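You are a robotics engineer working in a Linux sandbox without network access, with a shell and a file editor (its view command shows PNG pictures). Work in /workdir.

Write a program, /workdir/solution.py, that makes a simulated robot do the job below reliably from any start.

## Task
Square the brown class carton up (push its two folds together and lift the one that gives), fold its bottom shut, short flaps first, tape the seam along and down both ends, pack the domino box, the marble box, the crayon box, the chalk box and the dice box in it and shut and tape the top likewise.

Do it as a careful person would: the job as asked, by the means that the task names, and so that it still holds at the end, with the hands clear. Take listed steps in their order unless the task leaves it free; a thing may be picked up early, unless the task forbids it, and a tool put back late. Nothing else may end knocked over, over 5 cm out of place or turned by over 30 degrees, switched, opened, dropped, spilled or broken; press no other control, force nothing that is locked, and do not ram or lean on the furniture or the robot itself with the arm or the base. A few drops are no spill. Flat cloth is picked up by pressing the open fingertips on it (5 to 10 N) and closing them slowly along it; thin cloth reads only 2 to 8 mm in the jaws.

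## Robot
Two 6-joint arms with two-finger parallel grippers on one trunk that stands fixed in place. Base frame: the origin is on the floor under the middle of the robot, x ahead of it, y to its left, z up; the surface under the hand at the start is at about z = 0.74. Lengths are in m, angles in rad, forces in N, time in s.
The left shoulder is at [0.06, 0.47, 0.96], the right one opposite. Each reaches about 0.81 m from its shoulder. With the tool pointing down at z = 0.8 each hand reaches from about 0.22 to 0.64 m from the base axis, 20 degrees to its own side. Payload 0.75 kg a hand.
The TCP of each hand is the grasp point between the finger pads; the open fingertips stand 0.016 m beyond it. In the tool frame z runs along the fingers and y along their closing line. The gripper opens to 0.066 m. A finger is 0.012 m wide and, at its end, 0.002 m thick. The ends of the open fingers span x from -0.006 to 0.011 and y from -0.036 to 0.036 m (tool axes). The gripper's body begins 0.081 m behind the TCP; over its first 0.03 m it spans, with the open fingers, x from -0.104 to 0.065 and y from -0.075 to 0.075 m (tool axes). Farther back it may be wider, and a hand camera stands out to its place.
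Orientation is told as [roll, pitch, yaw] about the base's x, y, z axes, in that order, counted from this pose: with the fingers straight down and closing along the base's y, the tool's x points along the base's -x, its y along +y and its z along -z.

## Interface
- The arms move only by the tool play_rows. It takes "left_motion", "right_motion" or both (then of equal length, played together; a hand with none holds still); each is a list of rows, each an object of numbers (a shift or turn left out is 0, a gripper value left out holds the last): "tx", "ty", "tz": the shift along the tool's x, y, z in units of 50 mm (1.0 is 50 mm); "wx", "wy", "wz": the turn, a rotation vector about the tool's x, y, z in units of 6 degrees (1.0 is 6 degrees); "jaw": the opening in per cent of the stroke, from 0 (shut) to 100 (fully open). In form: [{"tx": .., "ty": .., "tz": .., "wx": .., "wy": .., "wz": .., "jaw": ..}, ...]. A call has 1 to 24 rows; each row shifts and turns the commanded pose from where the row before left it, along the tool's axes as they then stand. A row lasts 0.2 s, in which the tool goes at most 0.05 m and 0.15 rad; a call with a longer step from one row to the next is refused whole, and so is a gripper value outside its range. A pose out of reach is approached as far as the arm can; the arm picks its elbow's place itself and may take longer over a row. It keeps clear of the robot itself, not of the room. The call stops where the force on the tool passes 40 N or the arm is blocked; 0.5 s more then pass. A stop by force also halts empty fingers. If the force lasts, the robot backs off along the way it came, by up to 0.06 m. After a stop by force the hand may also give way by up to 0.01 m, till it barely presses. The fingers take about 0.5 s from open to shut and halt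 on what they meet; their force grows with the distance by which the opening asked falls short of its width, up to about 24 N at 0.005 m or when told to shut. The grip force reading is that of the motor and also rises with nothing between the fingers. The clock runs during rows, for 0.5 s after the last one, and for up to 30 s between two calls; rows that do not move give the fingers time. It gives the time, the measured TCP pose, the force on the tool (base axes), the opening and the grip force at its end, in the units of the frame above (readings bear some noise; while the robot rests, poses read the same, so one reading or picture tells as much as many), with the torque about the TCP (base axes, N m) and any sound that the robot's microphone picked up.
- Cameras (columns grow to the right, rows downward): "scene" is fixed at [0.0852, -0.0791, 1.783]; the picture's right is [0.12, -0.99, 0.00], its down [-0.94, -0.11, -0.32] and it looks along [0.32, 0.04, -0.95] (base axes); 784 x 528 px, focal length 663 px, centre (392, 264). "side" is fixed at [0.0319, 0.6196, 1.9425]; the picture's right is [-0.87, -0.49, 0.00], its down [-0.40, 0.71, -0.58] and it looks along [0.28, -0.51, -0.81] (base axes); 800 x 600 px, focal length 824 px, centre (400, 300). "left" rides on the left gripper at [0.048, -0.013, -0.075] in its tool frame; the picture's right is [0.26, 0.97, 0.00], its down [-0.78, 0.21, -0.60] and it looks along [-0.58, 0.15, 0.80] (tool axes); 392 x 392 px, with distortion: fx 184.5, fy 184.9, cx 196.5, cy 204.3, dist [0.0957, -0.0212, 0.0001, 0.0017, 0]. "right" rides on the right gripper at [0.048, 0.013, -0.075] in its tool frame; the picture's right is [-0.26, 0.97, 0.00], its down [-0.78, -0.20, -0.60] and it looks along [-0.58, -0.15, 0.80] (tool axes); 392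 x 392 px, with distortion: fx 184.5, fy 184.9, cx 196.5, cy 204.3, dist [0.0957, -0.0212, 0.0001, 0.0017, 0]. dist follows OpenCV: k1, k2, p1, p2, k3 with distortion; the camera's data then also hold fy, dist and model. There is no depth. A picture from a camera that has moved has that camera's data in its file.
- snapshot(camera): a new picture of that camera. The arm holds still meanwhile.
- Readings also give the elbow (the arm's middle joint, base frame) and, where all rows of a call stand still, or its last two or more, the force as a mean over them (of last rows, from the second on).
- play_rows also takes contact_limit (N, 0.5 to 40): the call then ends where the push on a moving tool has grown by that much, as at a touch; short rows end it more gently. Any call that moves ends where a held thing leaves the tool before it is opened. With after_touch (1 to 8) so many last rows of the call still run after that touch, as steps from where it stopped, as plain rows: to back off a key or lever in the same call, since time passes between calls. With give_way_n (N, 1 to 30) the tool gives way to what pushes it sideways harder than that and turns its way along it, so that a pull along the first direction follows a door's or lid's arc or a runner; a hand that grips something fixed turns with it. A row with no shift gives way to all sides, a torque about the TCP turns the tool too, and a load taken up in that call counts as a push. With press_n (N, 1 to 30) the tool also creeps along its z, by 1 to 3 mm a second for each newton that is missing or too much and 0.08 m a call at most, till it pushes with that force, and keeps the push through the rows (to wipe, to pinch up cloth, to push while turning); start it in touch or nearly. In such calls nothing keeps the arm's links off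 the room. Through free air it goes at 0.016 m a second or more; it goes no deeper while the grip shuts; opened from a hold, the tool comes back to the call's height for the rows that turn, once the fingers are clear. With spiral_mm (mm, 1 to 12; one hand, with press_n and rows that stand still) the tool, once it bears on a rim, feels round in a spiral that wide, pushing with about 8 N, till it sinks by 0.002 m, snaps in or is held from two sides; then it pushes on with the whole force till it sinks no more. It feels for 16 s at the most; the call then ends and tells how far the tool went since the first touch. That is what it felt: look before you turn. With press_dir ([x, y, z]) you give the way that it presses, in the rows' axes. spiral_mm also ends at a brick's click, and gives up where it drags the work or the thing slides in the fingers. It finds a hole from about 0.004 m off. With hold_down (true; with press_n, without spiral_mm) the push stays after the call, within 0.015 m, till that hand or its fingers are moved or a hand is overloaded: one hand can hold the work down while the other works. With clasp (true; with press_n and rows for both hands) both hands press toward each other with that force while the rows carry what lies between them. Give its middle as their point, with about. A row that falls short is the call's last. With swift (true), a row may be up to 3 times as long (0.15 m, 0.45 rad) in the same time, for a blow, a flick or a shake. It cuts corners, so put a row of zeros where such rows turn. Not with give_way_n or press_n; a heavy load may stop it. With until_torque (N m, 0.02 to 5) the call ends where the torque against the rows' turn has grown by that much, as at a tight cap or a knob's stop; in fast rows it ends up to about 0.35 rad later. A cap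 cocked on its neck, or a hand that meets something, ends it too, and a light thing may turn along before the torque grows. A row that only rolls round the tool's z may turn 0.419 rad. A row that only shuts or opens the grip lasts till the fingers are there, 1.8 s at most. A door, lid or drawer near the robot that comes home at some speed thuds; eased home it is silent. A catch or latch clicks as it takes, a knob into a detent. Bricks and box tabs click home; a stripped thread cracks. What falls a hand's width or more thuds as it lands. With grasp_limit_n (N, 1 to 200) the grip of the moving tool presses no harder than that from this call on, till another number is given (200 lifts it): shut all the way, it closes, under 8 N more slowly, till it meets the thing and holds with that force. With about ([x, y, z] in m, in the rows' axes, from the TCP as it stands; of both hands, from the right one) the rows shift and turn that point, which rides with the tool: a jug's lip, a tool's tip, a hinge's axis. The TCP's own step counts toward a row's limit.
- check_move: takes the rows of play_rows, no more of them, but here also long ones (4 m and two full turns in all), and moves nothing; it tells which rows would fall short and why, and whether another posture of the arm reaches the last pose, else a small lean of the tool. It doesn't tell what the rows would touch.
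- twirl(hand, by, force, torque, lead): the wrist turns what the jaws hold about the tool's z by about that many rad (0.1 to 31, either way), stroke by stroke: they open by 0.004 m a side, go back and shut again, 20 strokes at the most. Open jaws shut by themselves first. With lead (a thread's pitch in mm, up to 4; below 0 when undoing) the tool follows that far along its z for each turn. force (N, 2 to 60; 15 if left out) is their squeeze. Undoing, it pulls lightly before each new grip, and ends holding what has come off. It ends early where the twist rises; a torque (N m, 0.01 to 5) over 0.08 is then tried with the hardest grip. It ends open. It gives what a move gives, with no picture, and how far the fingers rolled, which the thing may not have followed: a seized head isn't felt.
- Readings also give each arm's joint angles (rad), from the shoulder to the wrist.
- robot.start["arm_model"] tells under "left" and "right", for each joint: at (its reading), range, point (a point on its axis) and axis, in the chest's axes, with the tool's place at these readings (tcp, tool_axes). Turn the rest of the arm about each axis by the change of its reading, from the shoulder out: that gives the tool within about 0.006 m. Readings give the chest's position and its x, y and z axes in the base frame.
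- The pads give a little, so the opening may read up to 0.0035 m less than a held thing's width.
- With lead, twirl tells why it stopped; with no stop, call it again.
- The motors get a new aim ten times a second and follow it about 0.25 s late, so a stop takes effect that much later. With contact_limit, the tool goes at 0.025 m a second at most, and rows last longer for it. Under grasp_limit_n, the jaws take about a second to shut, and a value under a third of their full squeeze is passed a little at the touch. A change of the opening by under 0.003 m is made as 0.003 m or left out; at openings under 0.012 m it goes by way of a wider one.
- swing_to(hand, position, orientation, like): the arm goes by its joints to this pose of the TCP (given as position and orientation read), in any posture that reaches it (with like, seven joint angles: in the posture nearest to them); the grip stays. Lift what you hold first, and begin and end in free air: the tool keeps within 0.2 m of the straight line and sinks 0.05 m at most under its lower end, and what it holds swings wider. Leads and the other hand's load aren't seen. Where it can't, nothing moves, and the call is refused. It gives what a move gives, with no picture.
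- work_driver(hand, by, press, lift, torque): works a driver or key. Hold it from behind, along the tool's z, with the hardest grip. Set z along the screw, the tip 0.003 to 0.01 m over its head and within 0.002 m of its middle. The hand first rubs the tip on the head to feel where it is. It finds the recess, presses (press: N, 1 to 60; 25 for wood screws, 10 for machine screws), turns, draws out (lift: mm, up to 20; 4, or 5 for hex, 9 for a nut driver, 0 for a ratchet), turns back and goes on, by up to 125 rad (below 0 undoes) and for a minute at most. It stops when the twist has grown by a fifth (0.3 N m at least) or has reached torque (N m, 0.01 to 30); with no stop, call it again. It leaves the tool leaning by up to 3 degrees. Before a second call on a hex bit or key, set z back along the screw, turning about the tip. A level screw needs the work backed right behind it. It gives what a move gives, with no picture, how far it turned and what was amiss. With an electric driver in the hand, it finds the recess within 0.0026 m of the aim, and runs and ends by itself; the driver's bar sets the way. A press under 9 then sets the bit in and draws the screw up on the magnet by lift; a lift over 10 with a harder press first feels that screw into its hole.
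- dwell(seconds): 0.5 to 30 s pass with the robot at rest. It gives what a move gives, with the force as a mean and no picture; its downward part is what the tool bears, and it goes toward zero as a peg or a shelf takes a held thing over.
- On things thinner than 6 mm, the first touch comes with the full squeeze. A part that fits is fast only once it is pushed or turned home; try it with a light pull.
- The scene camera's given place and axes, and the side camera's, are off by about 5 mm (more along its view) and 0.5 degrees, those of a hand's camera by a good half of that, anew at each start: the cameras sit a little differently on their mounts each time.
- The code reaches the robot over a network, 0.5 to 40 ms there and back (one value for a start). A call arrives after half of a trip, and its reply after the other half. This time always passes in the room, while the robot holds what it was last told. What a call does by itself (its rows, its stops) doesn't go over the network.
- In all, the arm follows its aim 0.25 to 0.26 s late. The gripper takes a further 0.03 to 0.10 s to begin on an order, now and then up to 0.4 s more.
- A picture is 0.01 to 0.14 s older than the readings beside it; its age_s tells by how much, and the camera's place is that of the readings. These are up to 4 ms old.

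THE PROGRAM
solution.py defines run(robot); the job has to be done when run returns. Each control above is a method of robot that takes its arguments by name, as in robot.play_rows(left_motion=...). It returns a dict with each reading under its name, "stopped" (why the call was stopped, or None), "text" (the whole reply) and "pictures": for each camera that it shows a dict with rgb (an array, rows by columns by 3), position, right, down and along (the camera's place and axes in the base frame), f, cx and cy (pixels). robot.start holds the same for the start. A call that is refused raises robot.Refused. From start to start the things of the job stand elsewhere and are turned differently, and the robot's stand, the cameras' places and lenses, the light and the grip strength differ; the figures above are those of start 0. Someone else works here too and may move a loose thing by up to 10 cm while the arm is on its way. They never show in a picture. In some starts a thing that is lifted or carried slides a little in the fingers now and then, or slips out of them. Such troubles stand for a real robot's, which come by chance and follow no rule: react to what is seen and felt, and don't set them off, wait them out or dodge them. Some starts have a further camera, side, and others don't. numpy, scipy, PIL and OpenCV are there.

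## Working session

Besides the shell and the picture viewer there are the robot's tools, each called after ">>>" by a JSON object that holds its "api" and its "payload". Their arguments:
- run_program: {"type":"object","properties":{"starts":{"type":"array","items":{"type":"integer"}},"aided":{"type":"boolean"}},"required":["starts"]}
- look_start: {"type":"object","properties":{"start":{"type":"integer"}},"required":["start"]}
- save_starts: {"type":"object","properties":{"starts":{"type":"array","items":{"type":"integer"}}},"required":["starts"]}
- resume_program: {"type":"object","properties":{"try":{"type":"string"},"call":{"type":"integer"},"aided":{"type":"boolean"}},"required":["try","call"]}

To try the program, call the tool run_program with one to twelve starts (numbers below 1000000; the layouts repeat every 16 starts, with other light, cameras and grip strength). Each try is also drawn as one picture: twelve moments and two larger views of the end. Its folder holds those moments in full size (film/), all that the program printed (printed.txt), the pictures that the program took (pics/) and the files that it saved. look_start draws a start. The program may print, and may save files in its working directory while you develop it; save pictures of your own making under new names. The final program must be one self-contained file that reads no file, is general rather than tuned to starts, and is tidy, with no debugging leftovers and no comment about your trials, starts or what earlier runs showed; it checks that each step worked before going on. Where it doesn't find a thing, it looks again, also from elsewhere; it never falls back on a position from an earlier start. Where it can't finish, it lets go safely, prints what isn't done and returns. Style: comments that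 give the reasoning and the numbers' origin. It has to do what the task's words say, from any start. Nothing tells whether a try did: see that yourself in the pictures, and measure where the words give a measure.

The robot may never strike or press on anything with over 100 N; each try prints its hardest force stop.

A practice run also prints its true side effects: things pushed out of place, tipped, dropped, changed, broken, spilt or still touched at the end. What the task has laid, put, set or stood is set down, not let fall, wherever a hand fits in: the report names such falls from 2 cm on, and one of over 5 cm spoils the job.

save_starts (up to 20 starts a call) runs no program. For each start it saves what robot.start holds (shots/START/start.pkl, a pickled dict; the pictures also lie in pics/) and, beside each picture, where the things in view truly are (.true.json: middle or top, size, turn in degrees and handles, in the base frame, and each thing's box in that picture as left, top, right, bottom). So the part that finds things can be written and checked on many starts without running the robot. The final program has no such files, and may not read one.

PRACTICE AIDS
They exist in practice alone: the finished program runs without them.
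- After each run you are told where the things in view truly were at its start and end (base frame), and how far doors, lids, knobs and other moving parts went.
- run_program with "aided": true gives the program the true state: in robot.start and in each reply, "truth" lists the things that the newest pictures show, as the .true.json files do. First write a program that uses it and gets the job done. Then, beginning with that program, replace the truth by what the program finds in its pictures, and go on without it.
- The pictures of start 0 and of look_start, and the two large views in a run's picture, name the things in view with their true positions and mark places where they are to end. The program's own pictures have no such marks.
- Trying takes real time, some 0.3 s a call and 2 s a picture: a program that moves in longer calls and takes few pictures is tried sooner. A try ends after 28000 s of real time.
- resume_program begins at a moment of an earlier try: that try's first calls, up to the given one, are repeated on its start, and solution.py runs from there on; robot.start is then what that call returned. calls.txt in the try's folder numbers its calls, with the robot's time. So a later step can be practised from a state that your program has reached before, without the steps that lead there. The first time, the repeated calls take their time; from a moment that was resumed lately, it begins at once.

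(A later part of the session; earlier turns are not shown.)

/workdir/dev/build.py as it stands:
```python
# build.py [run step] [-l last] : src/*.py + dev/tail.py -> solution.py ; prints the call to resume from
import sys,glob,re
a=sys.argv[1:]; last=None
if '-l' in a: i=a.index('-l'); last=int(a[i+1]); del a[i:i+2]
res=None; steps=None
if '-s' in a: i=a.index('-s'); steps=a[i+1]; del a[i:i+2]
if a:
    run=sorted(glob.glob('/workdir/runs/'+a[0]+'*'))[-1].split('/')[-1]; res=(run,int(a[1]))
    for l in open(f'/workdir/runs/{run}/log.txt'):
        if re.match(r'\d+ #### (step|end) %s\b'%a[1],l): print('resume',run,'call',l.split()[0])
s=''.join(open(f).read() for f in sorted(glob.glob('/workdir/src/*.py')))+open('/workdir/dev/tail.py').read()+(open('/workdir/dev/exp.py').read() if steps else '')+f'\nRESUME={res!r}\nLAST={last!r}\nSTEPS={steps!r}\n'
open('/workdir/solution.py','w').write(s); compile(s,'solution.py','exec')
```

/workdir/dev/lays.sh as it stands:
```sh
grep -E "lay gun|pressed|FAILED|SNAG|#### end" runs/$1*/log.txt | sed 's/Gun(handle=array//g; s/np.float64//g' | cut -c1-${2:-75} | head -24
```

>>> {"api": "resume_program", "payload": {"try": "118_start36", "call": 1242, "aided": true}}

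```text
start 36: the program ran to its end; ended at 2191 s after 45 calls; force stops 3, the hardest at 54 N; side effects: none; picture: runs/121_start36/film.png
truly, at the start (base frame, m): domino box middle [0.551, 0.311, 0.767], turned 123.0 degrees; brown class carton inside top [0.389, -0.131, 0.828], turned -82.0 degrees; marble box middle [0.641, 0.21, 0.768], turned 116.0 degrees; crayon box middle [0.493, 0.126, 0.763], turned 118.0 degrees; chalk box middle [0.465, 0.26, 0.762], turned 125.0 degrees; dice box middle [0.566, 0.171, 0.765], turned 122.0 degrees; brown class carton left bottom flap middle [0.339, -0.102, 0.749], turned to 0.0 degrees (shut 90.0, open 0.0); brown class carton front bottom flap middle [0.34, -0.137, 0.742], turned to 0.0 degrees (shut 90.0, open 0.0); brown class carton left wall middle [0.428, -0.089, 0.749], turned to 2.0 degrees (shut 90.0, open 0.0); brown class carton back bottom flap middle [0.364, -0.306, 0.752], turned to 0.0 degrees (shut 90.0, open 0.0); brown class carton left top flap middle [0.517, -0.077, 0.749], turned to 0.0 degrees (shut 90.0, open 0.0); brown class carton front top flap middle [0.526, -0.111, 0.742], turned to 0.0 degrees (shut 90.0, open 0.0); brown class carton back wall middle [0.457, -0.292, 0.752], turned to 178.0 degrees (shut 90.0, open 0.0); brown class carton right bottom flap middle [0.373, -0.34, 0.745], turned to -0.0 degrees (shut 90.0, open 0.0); brown class carton right wall middle [0.462, -0.327, 0.745], turned to 2.0 degrees (shut 90.0, open 0.0)
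truly, at the end (base frame, m): brown class carton middle [0.422, -0.09, 0.792], turned -48.0 degrees
truly, parts that move: brown class carton left bottom flap turns from 90 (shut) to 0 (open) degrees: 0 at the start, 0 to 0 on the way, 0 at the end; brown class carton front bottom flap turns from 90 (shut) to 0 (open) degrees: 0 at the start, 0 to 0 on the way, 0 at the end; brown class carton left wall turns from 90 (shut) to 0 (open) degrees: 2 at the start, 2 to 88.6 on the way, 88.6 at the end; brown class carton back bottom flap turns from 90 (shut) to 0 (open) degrees: 0 at the start, 0 to 0 on the way, 0 at the end; brown class carton left top flap turns from 90 (shut) to 0 (open) degrees: 0 at the start, 0 to 90 on the way, 90 at the end; brown class carton front top flap turns from 90 (shut) to 0 (open) degrees: 0 at the start, 0 to 90.3 on the way, 90.3 at the end; brown class carton back wall turns from 90 (shut) to 0 (open) degrees: 178 at the start, 91.4 to 178 on the way, 91.4 at the end; brown class carton right bottom flap turns from 90 (shut) to 0 (open) degrees: -0 at the start, -0 to -0 on the way, -0 at the end
```

```bash
cd /workdir; dev/lays.sh 121; python3 dev/build.py 105_start15 4 -s "exp1(j,'105_start15',533)"; grep -m3 " gun " runs/107_start15/log.txt
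```

```text
1248 lay gun ([ 0.521, -0.66 ,  0.769]), yaw=(128.25), side=-1) ([ 0.417, -
1270 lay gun ([ 0.308, -0.538,  0.769]), yaw=(9.75), side=1) ([ 0.417, -0.5
1287 #### end 1
resume 105_start15 call 243
544 gun 1 [ 0.287 -0.695 78.   ] 0.153
544 gun -1 [  0.281  -0.539 -41.625] 0.321
552 gun 1 [  0.287  -0.547 143.25 ] 0.351
```

```bash
cd /workdir; ls; ls runs | tail -5; grep '!!' runs/121*/log.txt | head; wc -l src/*.py
```

```text
dev
pics
runs
shots
solution.py
src
start0
v
118_start37
118_start38
119_start36
120_start36
121_start36
    10 src/00_head.py
   376 src/10_arms.py
   215 src/20_things.py
   177 src/30_poses.py
   420 src/32_eyes.py
   213 src/35_tape.py
  1021 src/40_job.py
  2432 total
```

```bash
cd /workdir; ls runs/121_start36; grep -n -i 'stop' runs/121_start36/printed.txt | head -20; grep -n -i -c '' runs/121_start36/calls.txt; grep -n -i 'force\|stop' runs/121_start36/calls.txt | head; tail -20 runs/121_start36/log.txt | cut -c1-220; grep '!!' runs/118_start36/log.txt | cut -c1-250 | head
```

```text
calls.txt
film
film.png
log.txt
pics
printed.txt
raw.pkl
shots
solution.py
state
1287
1266     ~ r t=2149.8 at [ 0.263 -0.543  0.774] miss [-1  0  0] rot [0 0 0] bias [0 0 0] F [ 0  0 -1] w 0.0661 q [-0.3  0.2  2.5 -0.2  0.7  2.9]
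1267     ~ r t=2151.6 at [ 0.288 -0.537  0.876] miss [ 2 -2  4] rot [0 0 0] bias [0 0 0] F [ 0  0 -2] w 0.0661 q [-0.2 -0.   2.3 -0.1  1.1  2.8]
1269     ~ r t=2159.5 at [ 0.219 -0.62   1.114] miss [1 0 6] rot [-1  0  0] bias [0 0 0] F [ 1  0 -1] w 0.0661 q [-0.8 -0.4  1.8  0.   1.8 -0.8]
1270 gun Gun(handle=array([ 0.308, -0.538,  0.769]), yaw=np.float64(9.75), side=1) 0.874 0.864
1270 lay gun Gun(handle=array([ 0.308, -0.538,  0.769]), yaw=np.float64(9.75), side=1) Gun(handle=array([ 0.417, -0.519,  0.769]), yaw=np.float64(8.625), side=1)
1272     ~ r t=2167.5 at [ 0.299 -0.54   0.875] miss [-3  0 -3] rot [0 1 0] bias [0 0 0] F [0 0 2] w 0.0661 q [-0.2  0.   2.3 -0.1  1.1  2.8]
1273     ~ r t=2168.6 at [ 0.285 -0.541  0.815] miss [-4 -2 -1] rot [0 0 0] bias [-3  0 -3] F [0 0 0] w 0.0661 q [-0.2  0.1  2.4 -0.1  0.9  2.8]
1274     ~ r t=2169.3 at [ 0.282 -0.544  0.813] miss [-1  1  1] rot [0 0 0] bias [-6 -2 -3] F [1 1 0] w 0.0661 q [-0.2  0.1  2.4 -0.1  0.9  2.8]
1275     ~ r t=2170.5 at [ 0.271 -0.545  0.766] miss [-3  0  0] rot [0 0 0] bias [-6 -2 -3] F [0 1 2] w 0.0661 q [-0.2  0.3  2.4 -0.2  0.7  2.9]
1276     ~ r t=2171.4 at [ 0.271 -0.546  0.765] miss [-3  1  1] rot [0 0 0] bias [-6 -2 -3] F [2 1 3] w 0.0217 q [-0.2  0.3  2.4 -0.2  0.7  2.9]
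1277     ~ r t=2172.3 at [ 0.268 -0.545  0.771] miss [1 0 5] rot [ 0 -1  0] bias [-6 -2 -3] F [ 2 -1 -5] w 0.0217 q [-0.3  0.3  2.4 -0.2  0.7  2.9]
1278     ~ r t=2174.7 at [ 0.377 -0.524  0.777] miss [ 1 -1 -1] rot [0 0 0] bias [0 0 0] F [-2  1 -1] w 0.0217 q [-0.2  0.3  2.2  0.   0.6  2.8]
1280     ~ r t=2178.9 at [ 0.379 -0.523  0.777] miss [-1 -1 -1] rot [0 0 0] bias [0 0 0] F [-1  0 -2] w 0.0217 q [-0.2  0.3  2.2  0.   0.6  2.8]
1281     ~ r t=2179.6 at [ 0.378 -0.523  0.768] miss [-1 -2 -2] rot [0 0 0] bias [-1 -1  0] F [-2  0  1] w 0.0217 q [-0.2  0.4  2.2  0.   0.6  2.8]
1282     ~ r t=2180.4 at [ 0.378 -0.523  0.767] miss [0 0 1] rot [0 0 0] bias [0 0 0] F [-2  0 -2] w 0.0217 q [-0.2  0.4  2.2  0.   0.6  2.8]
1283     ~ r t=2181.3 at [ 0.379 -0.522  0.767] miss [-1 -1  0] rot [0 0 0] bias [0 0 0] F [-1  0 -1] w 0.0661 q [-0.2  0.4  2.2  0.   0.6  2.8]
1284     ~ r t=2183.0 at [ 0.376 -0.52   0.873] miss [ 2 -2  5] rot [ 0 -1  0] bias [0 0 0] F [ 0  0 -1] w 0.0661 q [-0.2  0.1  2.1  0.   0.9  2.8]
1286     ~ r t=2190.8 at [ 0.219 -0.621  1.115] miss [1 1 5] rot [-1  0  0] bias [0 0 0] F [ 0  0 -1] w 0.0661 q [-0.8 -0.4  1.8  0.   1.8 -0.8]
1287 gun Gun(handle=array([ 0.42 , -0.518,  0.769]), yaw=np.float64(9.0), side=1) 0.864 0.851
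1287 #### end 1
295   !! heard: rip
299   !! heard: rip
301   !! heard: rip
303   !! heard: rip
305   !! heard: rip
308   !! heard: rip
311   !! heard: rip
320   !! heard: rip
326   !! heard: rip
329   !! heard: rip
```

```bash
cd /workdir; cat dev/final.py; cat dev/tail.py | head -120
```

```text
# final.py : src/*.py without the development hooks -> solution.py
import glob,re,ast
s=''.join(open(f).read() for f in sorted(glob.glob('/workdir/src/*.py')))
lines=s.split('\n'); drop=set()
def hook(n):
    return isinstance(n,ast.Expr) and isinstance(n.value,ast.Call) and ast.unparse(n.value.func) in ('note','probe','self.note','self.check')
for n in ast.walk(ast.parse(s)):
    if hook(n) or isinstance(n,ast.If) and all(map(hook,n.body)) and not n.orelse: drop|=set(range(n.lineno-1,n.end_lineno))
s='\n'.join(l for i,l in enumerate(lines) if i not in drop).rstrip()+'\n'
compile(s,'solution.py','exec'); assert not re.search(r'\b(note|probe|check|trail|truth)\(',s)
open('/workdir/solution.py','w').write(s); open('/workdir/dev/final_solution.py','w').write(s); print(len(s.split('\n')),'lines')


# ================================================================ development only
import os, pickle, time, traceback
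np.set_printoptions(precision=3, suppress=True, linewidth=200)
LOG = open('log.txt', 'w', buffering=1)
COUNT = [0]; RAW = open('raw.pkl', 'wb')
def fmt(a):
    if isinstance(a, (float, np.floating)): return '%.3f' % a
    if isinstance(a, Carton): return 'C(%.3f,%.3f y%.1f c%.0f %s)' % (*a.middle[:2], a.yaw, a.corner, ' '.join('%s%.0f' % (k[0].upper(), v) for k, v in a.flaps.items()))
    if isinstance(a, Clasp): return 'K(%s p%d g%d c%d)' % (a.out[:2].round(), a.pitch, a.give, a.camera)
    if isinstance(a, dict): return fmt(tuple(a.values()))
    if isinstance(a, Blank): return 'B(%.3f,%.3f y%.1f c%.0f)' % (*a.middle[:2], a.yaw, a.corner)
    if isinstance(a, tuple): return '(' + ' '.join(map(fmt, a)) + ')'
    return str(a)
def note(*a): print(COUNT[0], *map(fmt, a), file=LOG)
_call = Arms.call
def call(self, name, **k):
    try: reply = _call(self, name, **k)
    finally: COUNT[0] += 1
    if name == 'snapshot':
        LASTSHOT[0] = reply; os.makedirs('shots', exist_ok=True); p = reply['pictures'][k['camera']]
        cv2.imwrite('shots/%04d_%s.jpg' % (COUNT[0], k['camera']), p['rgb'][..., ::-1], [cv2.IMWRITE_JPEG_QUALITY, 97])
        pickle.dump(dict(picture={a: b for a, b in p.items() if a != 'rgb'}, truth=reply.get('truth'), joints={h: self.joints(h) for h in HANDS}, offsets=self.offsets), open('shots/%04d.pkl' % COUNT[0], 'wb'))
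    for l in reply['text'].split('\n'):
        if not l.startswith(('left_', 'right_', 'chest', 'time_s', 'taken', 'left joints allow', 'right joints allow', 'stops so far')) and l: note('  !!', l[:200])
    return reply
Arms.call = call
_follow = Arms.follow
def follow(self, paths, *a, **k):
    try: _follow(self, paths, *a, **k)
    finally:
        pickle.dump(dict(call=COUNT[0], sent=dict(self.sent), offsets=self.offsets, reply={k: v for k, v in self.reply.items() if k.startswith(('left_', 'right_'))}), RAW); RAW.flush()
        for h in paths:
            p = self.pose(h); note('    ~', h[0], 't=%.1f' % self.reply['time_s'], 'at', p[0], 'miss', ((paths[h][-1][0] - p[0]) * 1000).round().astype(int), 'rot', Rotation.from_matrix(paths[h][-1][1] @ p[1].T).as_rotvec(degrees=True).round().astype(int),
                 'bias', (self.bias[h][0] * 1000).round().astype(int), 'F', self.force(h).round().astype(int), 'w %.4f' % self.width(h), 'q', self.joints(h).round(1))
Arms.follow = follow
Job.note = staticmethod(note)

class Truth:
    "what the truth lists of the newest pictures say"
    def __init__(s, arms): s.arms = arms; s.all = {}; s.take(arms.reply)
    def take(s, r):
        new = {t['name'].replace('brown class carton ', ''): t for t in r.get('truth') or []}; s.all.update(new); return new
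    def look(s, cams=('scene', 'side', 'right', 'left'), tag=None):
        T = {}; pics = {}
        for c in cams:
            if c != cams[0] and len(cams) > 1 and (tag in ('blank', 'goods') or sum('flap' in k for k in T) >= 5 and any('wall' in k for k in T)): break
            try: r = s.arms.call('snapshot', camera=c)
            except Snag: continue
            T.update(s.take(r)); pics[c] = r['pictures'][c]
        if False:
            os.makedirs('looks', exist_ok=True)
            pickle.dump(dict(truth=T, pictures={k: {a: b for a, b in p.items() if a != 'rgb'} for k, p in pics.items()}, call=COUNT[0], tag=tag,
                             poses={h: s.arms.pose(h) for h in HANDS}, widths={h: s.arms.width(h) for h in HANDS}), open('looks/%d.pkl' % COUNT[0], 'wb'))
        return T
    @staticmethod
    def walls(T):
        "centre of each wall and the carton's own axes u (left->right wall) and a (to the top flaps)"
        W = {}; u = a = d = None
        for w in ('front', 'back', 'left', 'right'):
            for e, sg in (('bottom', 1), ('top', -1)):
                t = T.get(f'{w} {e} flap')
                if t:
                    ax = np.array(t['axis'])
                    if w == 'front': u = -sg * ax
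                    if w == 'back': u = sg * ax
                    if w == 'left': d = sg * ax
                    if w == 'right': d = -sg * ax
            t = T.get(w + ' wall')
            if t: a = -np.array(t['axis'])
        if a is None and u is not None and d is not None: a = unit(np.cross(d, u))
        if a is None: return None
        for w in ('front', 'back', 'left', 'right'):
            for e, sg in (('bottom', 1), ('top', -1)):
                t = T.get(f'{w} {e} flap')
                if t: W[w] = np.array(t['pivot']) + sg * a * (0.0505 if w in ('front', 'back') else 0.047)
            t = T.get(w + ' wall')
            if t: W[w] = np.array(t['centre'])
        th = [t['now'] if w != 'back' else 180 - t['now'] for w in ('left', 'right', 'back') for t in [T.get(w + ' wall')] if t]
        th = np.mean(th) if th else np.degrees(np.arccos(np.clip(unit(u) @ unit(d), -1, 1)))
        if 'left' in W and 'right' in W: u = W['right'] - W['left']
        if u is None: u = turn(a, th) @ d
        u = unit(u); d = turn(a, -th) @ u
        off = dict(front=-WIDTH / 2 * d, back=WIDTH / 2 * d, left=-LENGTH / 2 * u, right=LENGTH / 2 * u)
        return np.mean([W[w] - off[w] for w in W], axis=0), u, d, a, th
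    def state(s, T, guess=None):
        got = s.walls(T)
        if got is None:
            t, i = T.get('brown class carton'), T.get('inside')
            if not t and not i: return None
            u = way((t or i)['yaw']); th = getattr(guess, 'corner', 90.0)
            if (t['tilt'] < 45) if t else isinstance(guess, Blank):
                return Blank(level(t['centre'] if t else np.array(i['top']) + 0.0445 * np.cross(Z, u)), bearing(u), th)
            if not t or guess is None: return None
            if u @ way(-45) < 0: u = -u
            d = turn(Z, th) @ u; m = min((level(t['centre']) + k * WIDTH / 2 * d for k in (1, -1)), key=lambda m: np.linalg.norm(m - guess.middle))
            return Carton(m, bearing(u), t['centre'][2] + WALL / 2, th + 0.001, dict.fromkeys(ENDS + SIDES, np.nan))
        m, u, d, a, th = got
        if abs(a[2]) < 0.7: return Blank(level(m - WIDTH / 2 * d), bearing(u), th)
        e = 'bottom' if a[2] < 0 else 'top'; names = dict(left='left', right='right', near='front', far='back')
        if np.cross(u, d)[2] < 0: d = -d; th = 180 - th; names.update(near='back', far='front')
        if u @ way(-45) < 0: u = -u; names = dict(left='right', right='left', near=names['far'], far=names['near'])
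        return Carton(level(m), bearing(u), m[2] + WALL / 2, th, {k: T.get(f'{w} {e} flap', {}).get('now', np.nan) for k, w in names.items()})

def trail(e): return ' < '.join('%s:%d' % (f.name, f.lineno) for f in traceback.extract_tb(e.__traceback__)[::-1] if f.name not in ('follow', 'play', 'go', 'persist'))
def check(self, tag):
    if os.environ.get('DRY') or tag != 'snag': return
    T = TRUTH[0].look(('scene',), tag=tag); a = self.arms
    try: c = TRUTH[0].state(T, self.carton or self.blank)
    except Exception: c = None
    note('==', tag, 't=%.0f' % a.reply['time_s'], c,
         *['%s miss %s F %s w %.4f' % (h[0], (a.missing(h) * 1000).round().astype(int), a.force(h).round().astype(int), a.width(h)) for h in HANDS if np.linalg.norm(a.aim[h][0] - PARKED[h][0]) > 0.02])
Job.check = check
_fits = Eyes.fits
def fits(self, views, thing, share):
    got = _fits(self, views, thing, share); T = TRUTH[0].take(LASTSHOT[0]) if LASTSHOT[0] else {}
    try: c = TRUTH[0].walls(T) and TRUTH[0].state(T, thing)
    except Exception: c = None
    if c and type(c) is type(thing): note('      truth', c, 'err', ((thing.middle - c.middle)[:2] * 1000).round(), '%.1f' % near_angle(thing.yaw - c.yaw, 0, 180))
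```

```bash
cd /workdir; tail -5 runs/121_start36/calls.txt; head -3 runs/121_start36/calls.txt; grep '!!' runs/118_start36/log.txt | grep -v 'heard' | cut -c1-200 | head -20; cat runs/121_start36/printed.txt | head; sed -n 120,200p dev/tail.py
```

```text
1283 2181.3 s play_rows
1284 2183.0 s play_rows
1285 2188.3 s play_rows
1286 2190.8 s play_rows
1287 2190.8 s snapshot
1 4.2 s play_rows
2 4.2 s snapshot
3 9.4 s play_rows
1042   !! stopped in row 8 (right hand): the held thing left the tool; the commanded pose is now the measured one
1122   !! stopped in row 9 (right hand): the held thing left the tool; the commanded pose is now the measured one
    if c and type(c) is type(thing): note('      truth', c, 'err', ((thing.middle - c.middle)[:2] * 1000).round(), '%.1f' % near_angle(thing.yaw - c.yaw, 0, 180))
    return got
Eyes.fits = fits
LASTSHOT = [None]
TRUTH = [None]

def run(robot):
    job = Job(robot); TRUTH[0] = Truth(job.arms); first = 0
    def state():
        return dict(job={k: (type(v).__name__, v) for k, v in vars(job).items() if k not in ('arms', 'eyes')}, arms={k: v for k, v in vars(job.arms).items() if k not in ('robot', 'reply')},
                    eyes={k: v for k, v in vars(job.eyes).items() if k not in ('arms', 'things', 'latest')}, reply={k: v for k, v in job.arms.reply.items() if k != 'pictures'}, count=COUNT[0], all=TRUTH[0].all)
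    class P(pickle.Pickler):
        def persistent_id(s, o): return (type(o).__name__, vars(o)) if type(o).__name__ in ('Block', 'Blank', 'Carton', 'Gun', 'Camera') else None
    class U(pickle.Unpickler):
        def persistent_load(s, p): o = object.__new__(globals()[p[0]]); vars(o).update(p[1]); return o
    if RESUME:
        first = RESUME[1]; d = U(open('/workdir/runs/%s/state/%d.pkl' % RESUME, 'rb')).load()
        vars(job).update({k: v[1] for k, v in d['job'].items()}); vars(job.arms).update(d['arms']); vars(job.eyes).update(d['eyes']); job.eyes.things = job.things; job.arms.reply = d['reply'] if 'left_position' not in robot.start else robot.start; job.arms.aim.update({h: PARKED[h] for h in HANDS if np.allclose(job.arms.aim[h][0], PARKED[h][0])}); COUNT[0] = d['count']; TRUTH[0].all = d['all']
    os.makedirs('state', exist_ok=True)
    for i, step in list(enumerate([(s, eval('lambda: '+s,dict(globals(),j=job))) for s in STEPS.split(';')] if STEPS else job.steps()))[0 if STEPS else first:LAST]:
        P(open('state/%d.pkl' % i, 'wb')).dump(state()); note('#### step', i, step[0], 't=%.0f' % job.arms.reply['time_s']); t0 = time.process_time()
        try:
            if STEPS: step[1]()
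            elif not job.persist(*step): raise Snag('given up')
        except Exception as e:
            note('FAILED', repr(e), ' < '.join('%s:%d' % (f.name, f.lineno) for f in traceback.extract_tb(e.__traceback__)[::-1])); print('failed', i, repr(e)); return
    P(open('state/%d.pkl' % (i + 1), 'wb')).dump(state()); note('#### end', i + 1)


def true_gun(g, guess):
    "axes of the gun from its centre, handle, yaw and tilt"
    e = np.array(g['centre']) - np.array(g['handles'][0])
    def res(v):
        A = Rotation.from_rotvec(v).as_matrix() @ guess
        return np.r_[(A @ (0.0934, 0.017, 0) - e) / 0.0005, (np.degrees(np.arccos(A[2, 2])) - g['tilt']) / 0.3, near_angle(bearing(A[:, 0]) - g['yaw'], 0) / 0.3 * 0.3, v / 0.3]
    s = least_squares(res, np.zeros(3)); A = Rotation.from_rotvec(s.x).as_matrix() @ guess
    return np.array(g['handles'][0]) - A @ GUN_HANDLE, A, np.degrees(guess.T @ s.x).round(1), s.cost

def true_roller(taper):
    T = TRUTH[0].look(['side'], tag=None); g = T.get('blue tape gun')
    if not g or not g.get('handles'): T = TRUTH[0].look(['scene']); g = T.get('blue tape gun')
    if not g or not g.get('handles'): return 'unseen'
    c = TRUTH[0].state(T, taper.carton) or taper.carton; A = turn(Z, c.yaw)
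    p, R, off, cost = true_gun(g, held(taper.arms.pose('right'))[1]); R = A.T @ R
    return 'true %s tilt %.0f twist/swivel/rock %s axis %s cost %.1f' % ((p - c.at(0)) @ A, np.degrees(np.arctan2(-R[2, 0], R[0, 0])), off, R[:, 2].round(2), cost)



def probe(taper, tag):
    if TRUTH[0].all and PROBE: note('   PROBE', tag, 'read', taper.read(), 'F', (taper.arms.force('right') @ turn(Z, taper.carton.yaw)).round(1), true_roller(taper))
PROBE = True

def in_hand(j, tag, cam='right'):
    "the gun's true pose against the one reckoned from the joints, and its roller on the carton"
    T = TRUTH[0].look([cam]); g = T.get('blue tape gun')
    if not g or not g.get('handles'): return note('GUN', tag, 'unseen')
    a = j.arms; p0, R0 = held(a.pose('right')); p, R, off, cost = true_gun(g, R0); c = j.carton; A = turn(Z, c.yaw)
    note('GUN', tag, 'twist/swivel/pry', off, 'grip', ((p + R @ GUN_GRIP - p0 - R0 @ GUN_GRIP) @ R0 * 1000).round(), 'true', ((p - c.at(0)) @ A * 1000).round(), 'read', ((p0 - c.at(0)) @ A * 1000).round(),
         'axis', (A.T @ R[:, 2]).round(2), 'F', (a.force('right') @ A).round(1), 'w %.1f' % (1000 * a.width('right')), 'ff %.0f' % a.reply['right_finger_force'], a.sounds)
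```

>>> {"api": "resume_program", "payload": {"try": "105_start15", "call": 533, "aided": true}}

```text
start 15: the program ran to its end; ended at 1049 s after 75 calls; force stops 2, the hardest at 40 N; side effects: none; picture: runs/122_start15/film.png
truly, at the start (base frame, m): domino box middle [0.48, 0.326, 0.767], turned 138.0 degrees; brown class carton inside top [0.398, -0.085, 0.828], turned -98.0 degrees; marble box middle [0.592, 0.252, 0.768], turned 131.0 degrees; crayon box middle [0.471, 0.133, 0.763], turned 133.0 degrees; chalk box middle [0.41, 0.255, 0.762], turned 140.0 degrees; dice box middle [0.53, 0.195, 0.765], turned 137.0 degrees; brown class carton left bottom flap middle [0.358, -0.044, 0.749], turned to 0.0 degrees (shut 90.0, open 0.0); brown class carton front bottom flap middle [0.349, -0.078, 0.742], turned to 0.0 degrees (shut 90.0, open 0.0); goods board middle [0.482, 0.24, 0.744], turned 45.0 degrees; brown class carton back bottom flap middle [0.325, -0.246, 0.752], turned to 0.0 degrees (shut 90.0, open 0.0); brown class carton left wall middle [0.447, -0.057, 0.749], turned to 2.0 degrees (shut 90.0, open 0.0); brown class carton right bottom flap middle [0.323, -0.282, 0.745], turned to -0.0 degrees (shut 90.0, open 0.0); brown class carton back wall middle [0.417, -0.26, 0.752], turned to 178.0 degrees (shut 90.0, open 0.0); brown class carton left top flap middle [0.536, -0.07, 0.749], turned to 0.0 degrees (shut 90.0, open 0.0); brown class carton right wall middle [0.412, -0.295, 0.745], turned to 2.0 degrees (shut 90.0, open 0.0); brown class carton front top flap middle [0.535, -0.105, 0.742], turned to 0.0 degrees (shut 90.0, open 0.0)
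truly, at the end (base frame, m): brown class carton middle [0.309, -0.21, 0.876], turned -44.0 degrees; domino box middle [0.48, 0.33, 0.767], turned 139.0 degrees; brown class carton inside top [0.369, -0.148, 0.921], turned -44.0 degrees; marble box middle [0.593, 0.257, 0.768], turned 132.0 degrees; crayon box middle [0.48, 0.156, 0.763], turned 152.0 degrees; chalk box middle [0.411, 0.258, 0.762], turned 141.0 degrees; dice box middle [0.531, 0.199, 0.765], turned 138.0 degrees; blue tape gun middle [0.43, -0.49, 0.769], turned -12.0 degrees
truly, parts that move: brown class carton left bottom flap turns from 90 (shut) to 0 (open) degrees: 0 at the start, -5 to 126 on the way, 89.9 at the end; brown class carton front bottom flap turns from 90 (shut) to 0 (open) degrees: 0 at the start, -23.9 to 90.3 on the way, 90.1 at the end; brown class carton back bottom flap turns from 90 (shut) to 0 (open) degrees: 0 at the start, -27.9 to 90.3 on the way, 90.1 at the end; brown class carton left wall turns from 90 (shut) to 0 (open) degrees: 2 at the start, 2 to 135 on the way, 87.8 at the end; brown class carton right bottom flap turns from 90 (shut) to 0 (open) degrees: -0 at the start, -3.3 to 118.8 on the way, 89.9 at the end; brown class carton back wall turns from 90 (shut) to 0 (open) degrees: 178 at the start, 45 to 178 on the way, 92.2 at the end; brown class carton left top flap turns from 90 (shut) to 0 (open) degrees: 0 at the start, -1 to 0 on the way, -0.7 at the end; brown class carton right wall turns from 90 (shut) to 0 (open) degrees: 2 at the start, 2 to 135 on the way, 87.8 at the end
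```

```bash
cd /workdir; grep -v '    ~' runs/122_start15/log.txt | cut -c1-230 | head -40; cat runs/122_start15/printed.txt
```

```text
243 #### step 0 exp1(j,'105_start15',533) t=902
544 fit C(0.379,-0.146 y-44.1 c90 L90 R90 N90 F90) 0.994 0.035
544 gun Gun(handle=array([ 0.268, -0.507,  0.769]), yaw=np.float64(-182.625), side=1) 0.373 0.000
544 gun Gun(handle=array([ 0.262, -0.51 ,  0.769]), yaw=np.float64(0.0), side=-1) 0.376 0.869
544 gun Gun(handle=array([ 0.267, -0.509,  0.769]), yaw=np.float64(-15.0), side=0) 0.295 0.213
556 gun Gun(handle=array([ 0.276, -0.508,  0.769]), yaw=np.float64(-180.0), side=1) 0.780 0.000
556 gun Gun(handle=array([ 0.264, -0.508,  0.769]), yaw=np.float64(-0.75), side=-1) 0.814 0.881
556 lay gun Gun(handle=array([ 0.264, -0.508,  0.769]), yaw=np.float64(-0.75), side=-1) Gun(handle=array([ 0.344, -0.485,  0.769]), yaw=np.float64(-10.5), side=1)
567 pressed [-0.    -0.    -0.013] [ 0.5 -1.1 11.1]
573 gun Gun(handle=array([ 0.317, -0.563,  0.769]), yaw=np.float64(-183.375), side=1) 0.491 0.000
573 gun Gun(handle=array([ 0.314, -0.566,  0.769]), yaw=np.float64(-1.125), side=-1) 0.505 0.875
573 lay gun Gun(handle=array([ 0.314, -0.566,  0.769]), yaw=np.float64(-1.125), side=-1) Gun(handle=array([ 0.344, -0.485,  0.769]), yaw=np.float64(-10.5), side=1)
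593 gun Gun(handle=array([ 0.287, -0.479,  0.769]), yaw=np.float64(-13.5), side=1) 0.774 0.924
593 lay gun Gun(handle=array([ 0.287, -0.479,  0.769]), yaw=np.float64(-13.5), side=1) Gun(handle=array([ 0.344, -0.485,  0.769]), yaw=np.float64(-10.5), side=1)
608 gun Gun(handle=array([ 0.349, -0.488,  0.769]), yaw=np.float64(-9.75), side=1) 0.912 0.907
608 #### end 1
```

```bash
cd /workdir; cp -r src dev/src_ctx19; python3 dev/build.py; tail -5 solution.py | cut -c1-150; grep -n '^RESUME\|^LAST\|^STEPS' solution.py; df -h /workdir | tail -1; du -sh runs
```

```text
         'axis', (A.T @ R[:, 2]).round(2), 'F', (a.force('right') @ A).round(1), 'w %.1f' % (1000 * a.width('right')), 'ff %.0f' % a.reply['right_fing

RESUME=None
LAST=None
STEPS=None
2555:LASTSHOT = [None]
2612:RESUME=None
2613:LAST=None
2614:STEPS=None
/dev/vda        252G  5.8G   76G   8% /
4.1G	runs
```

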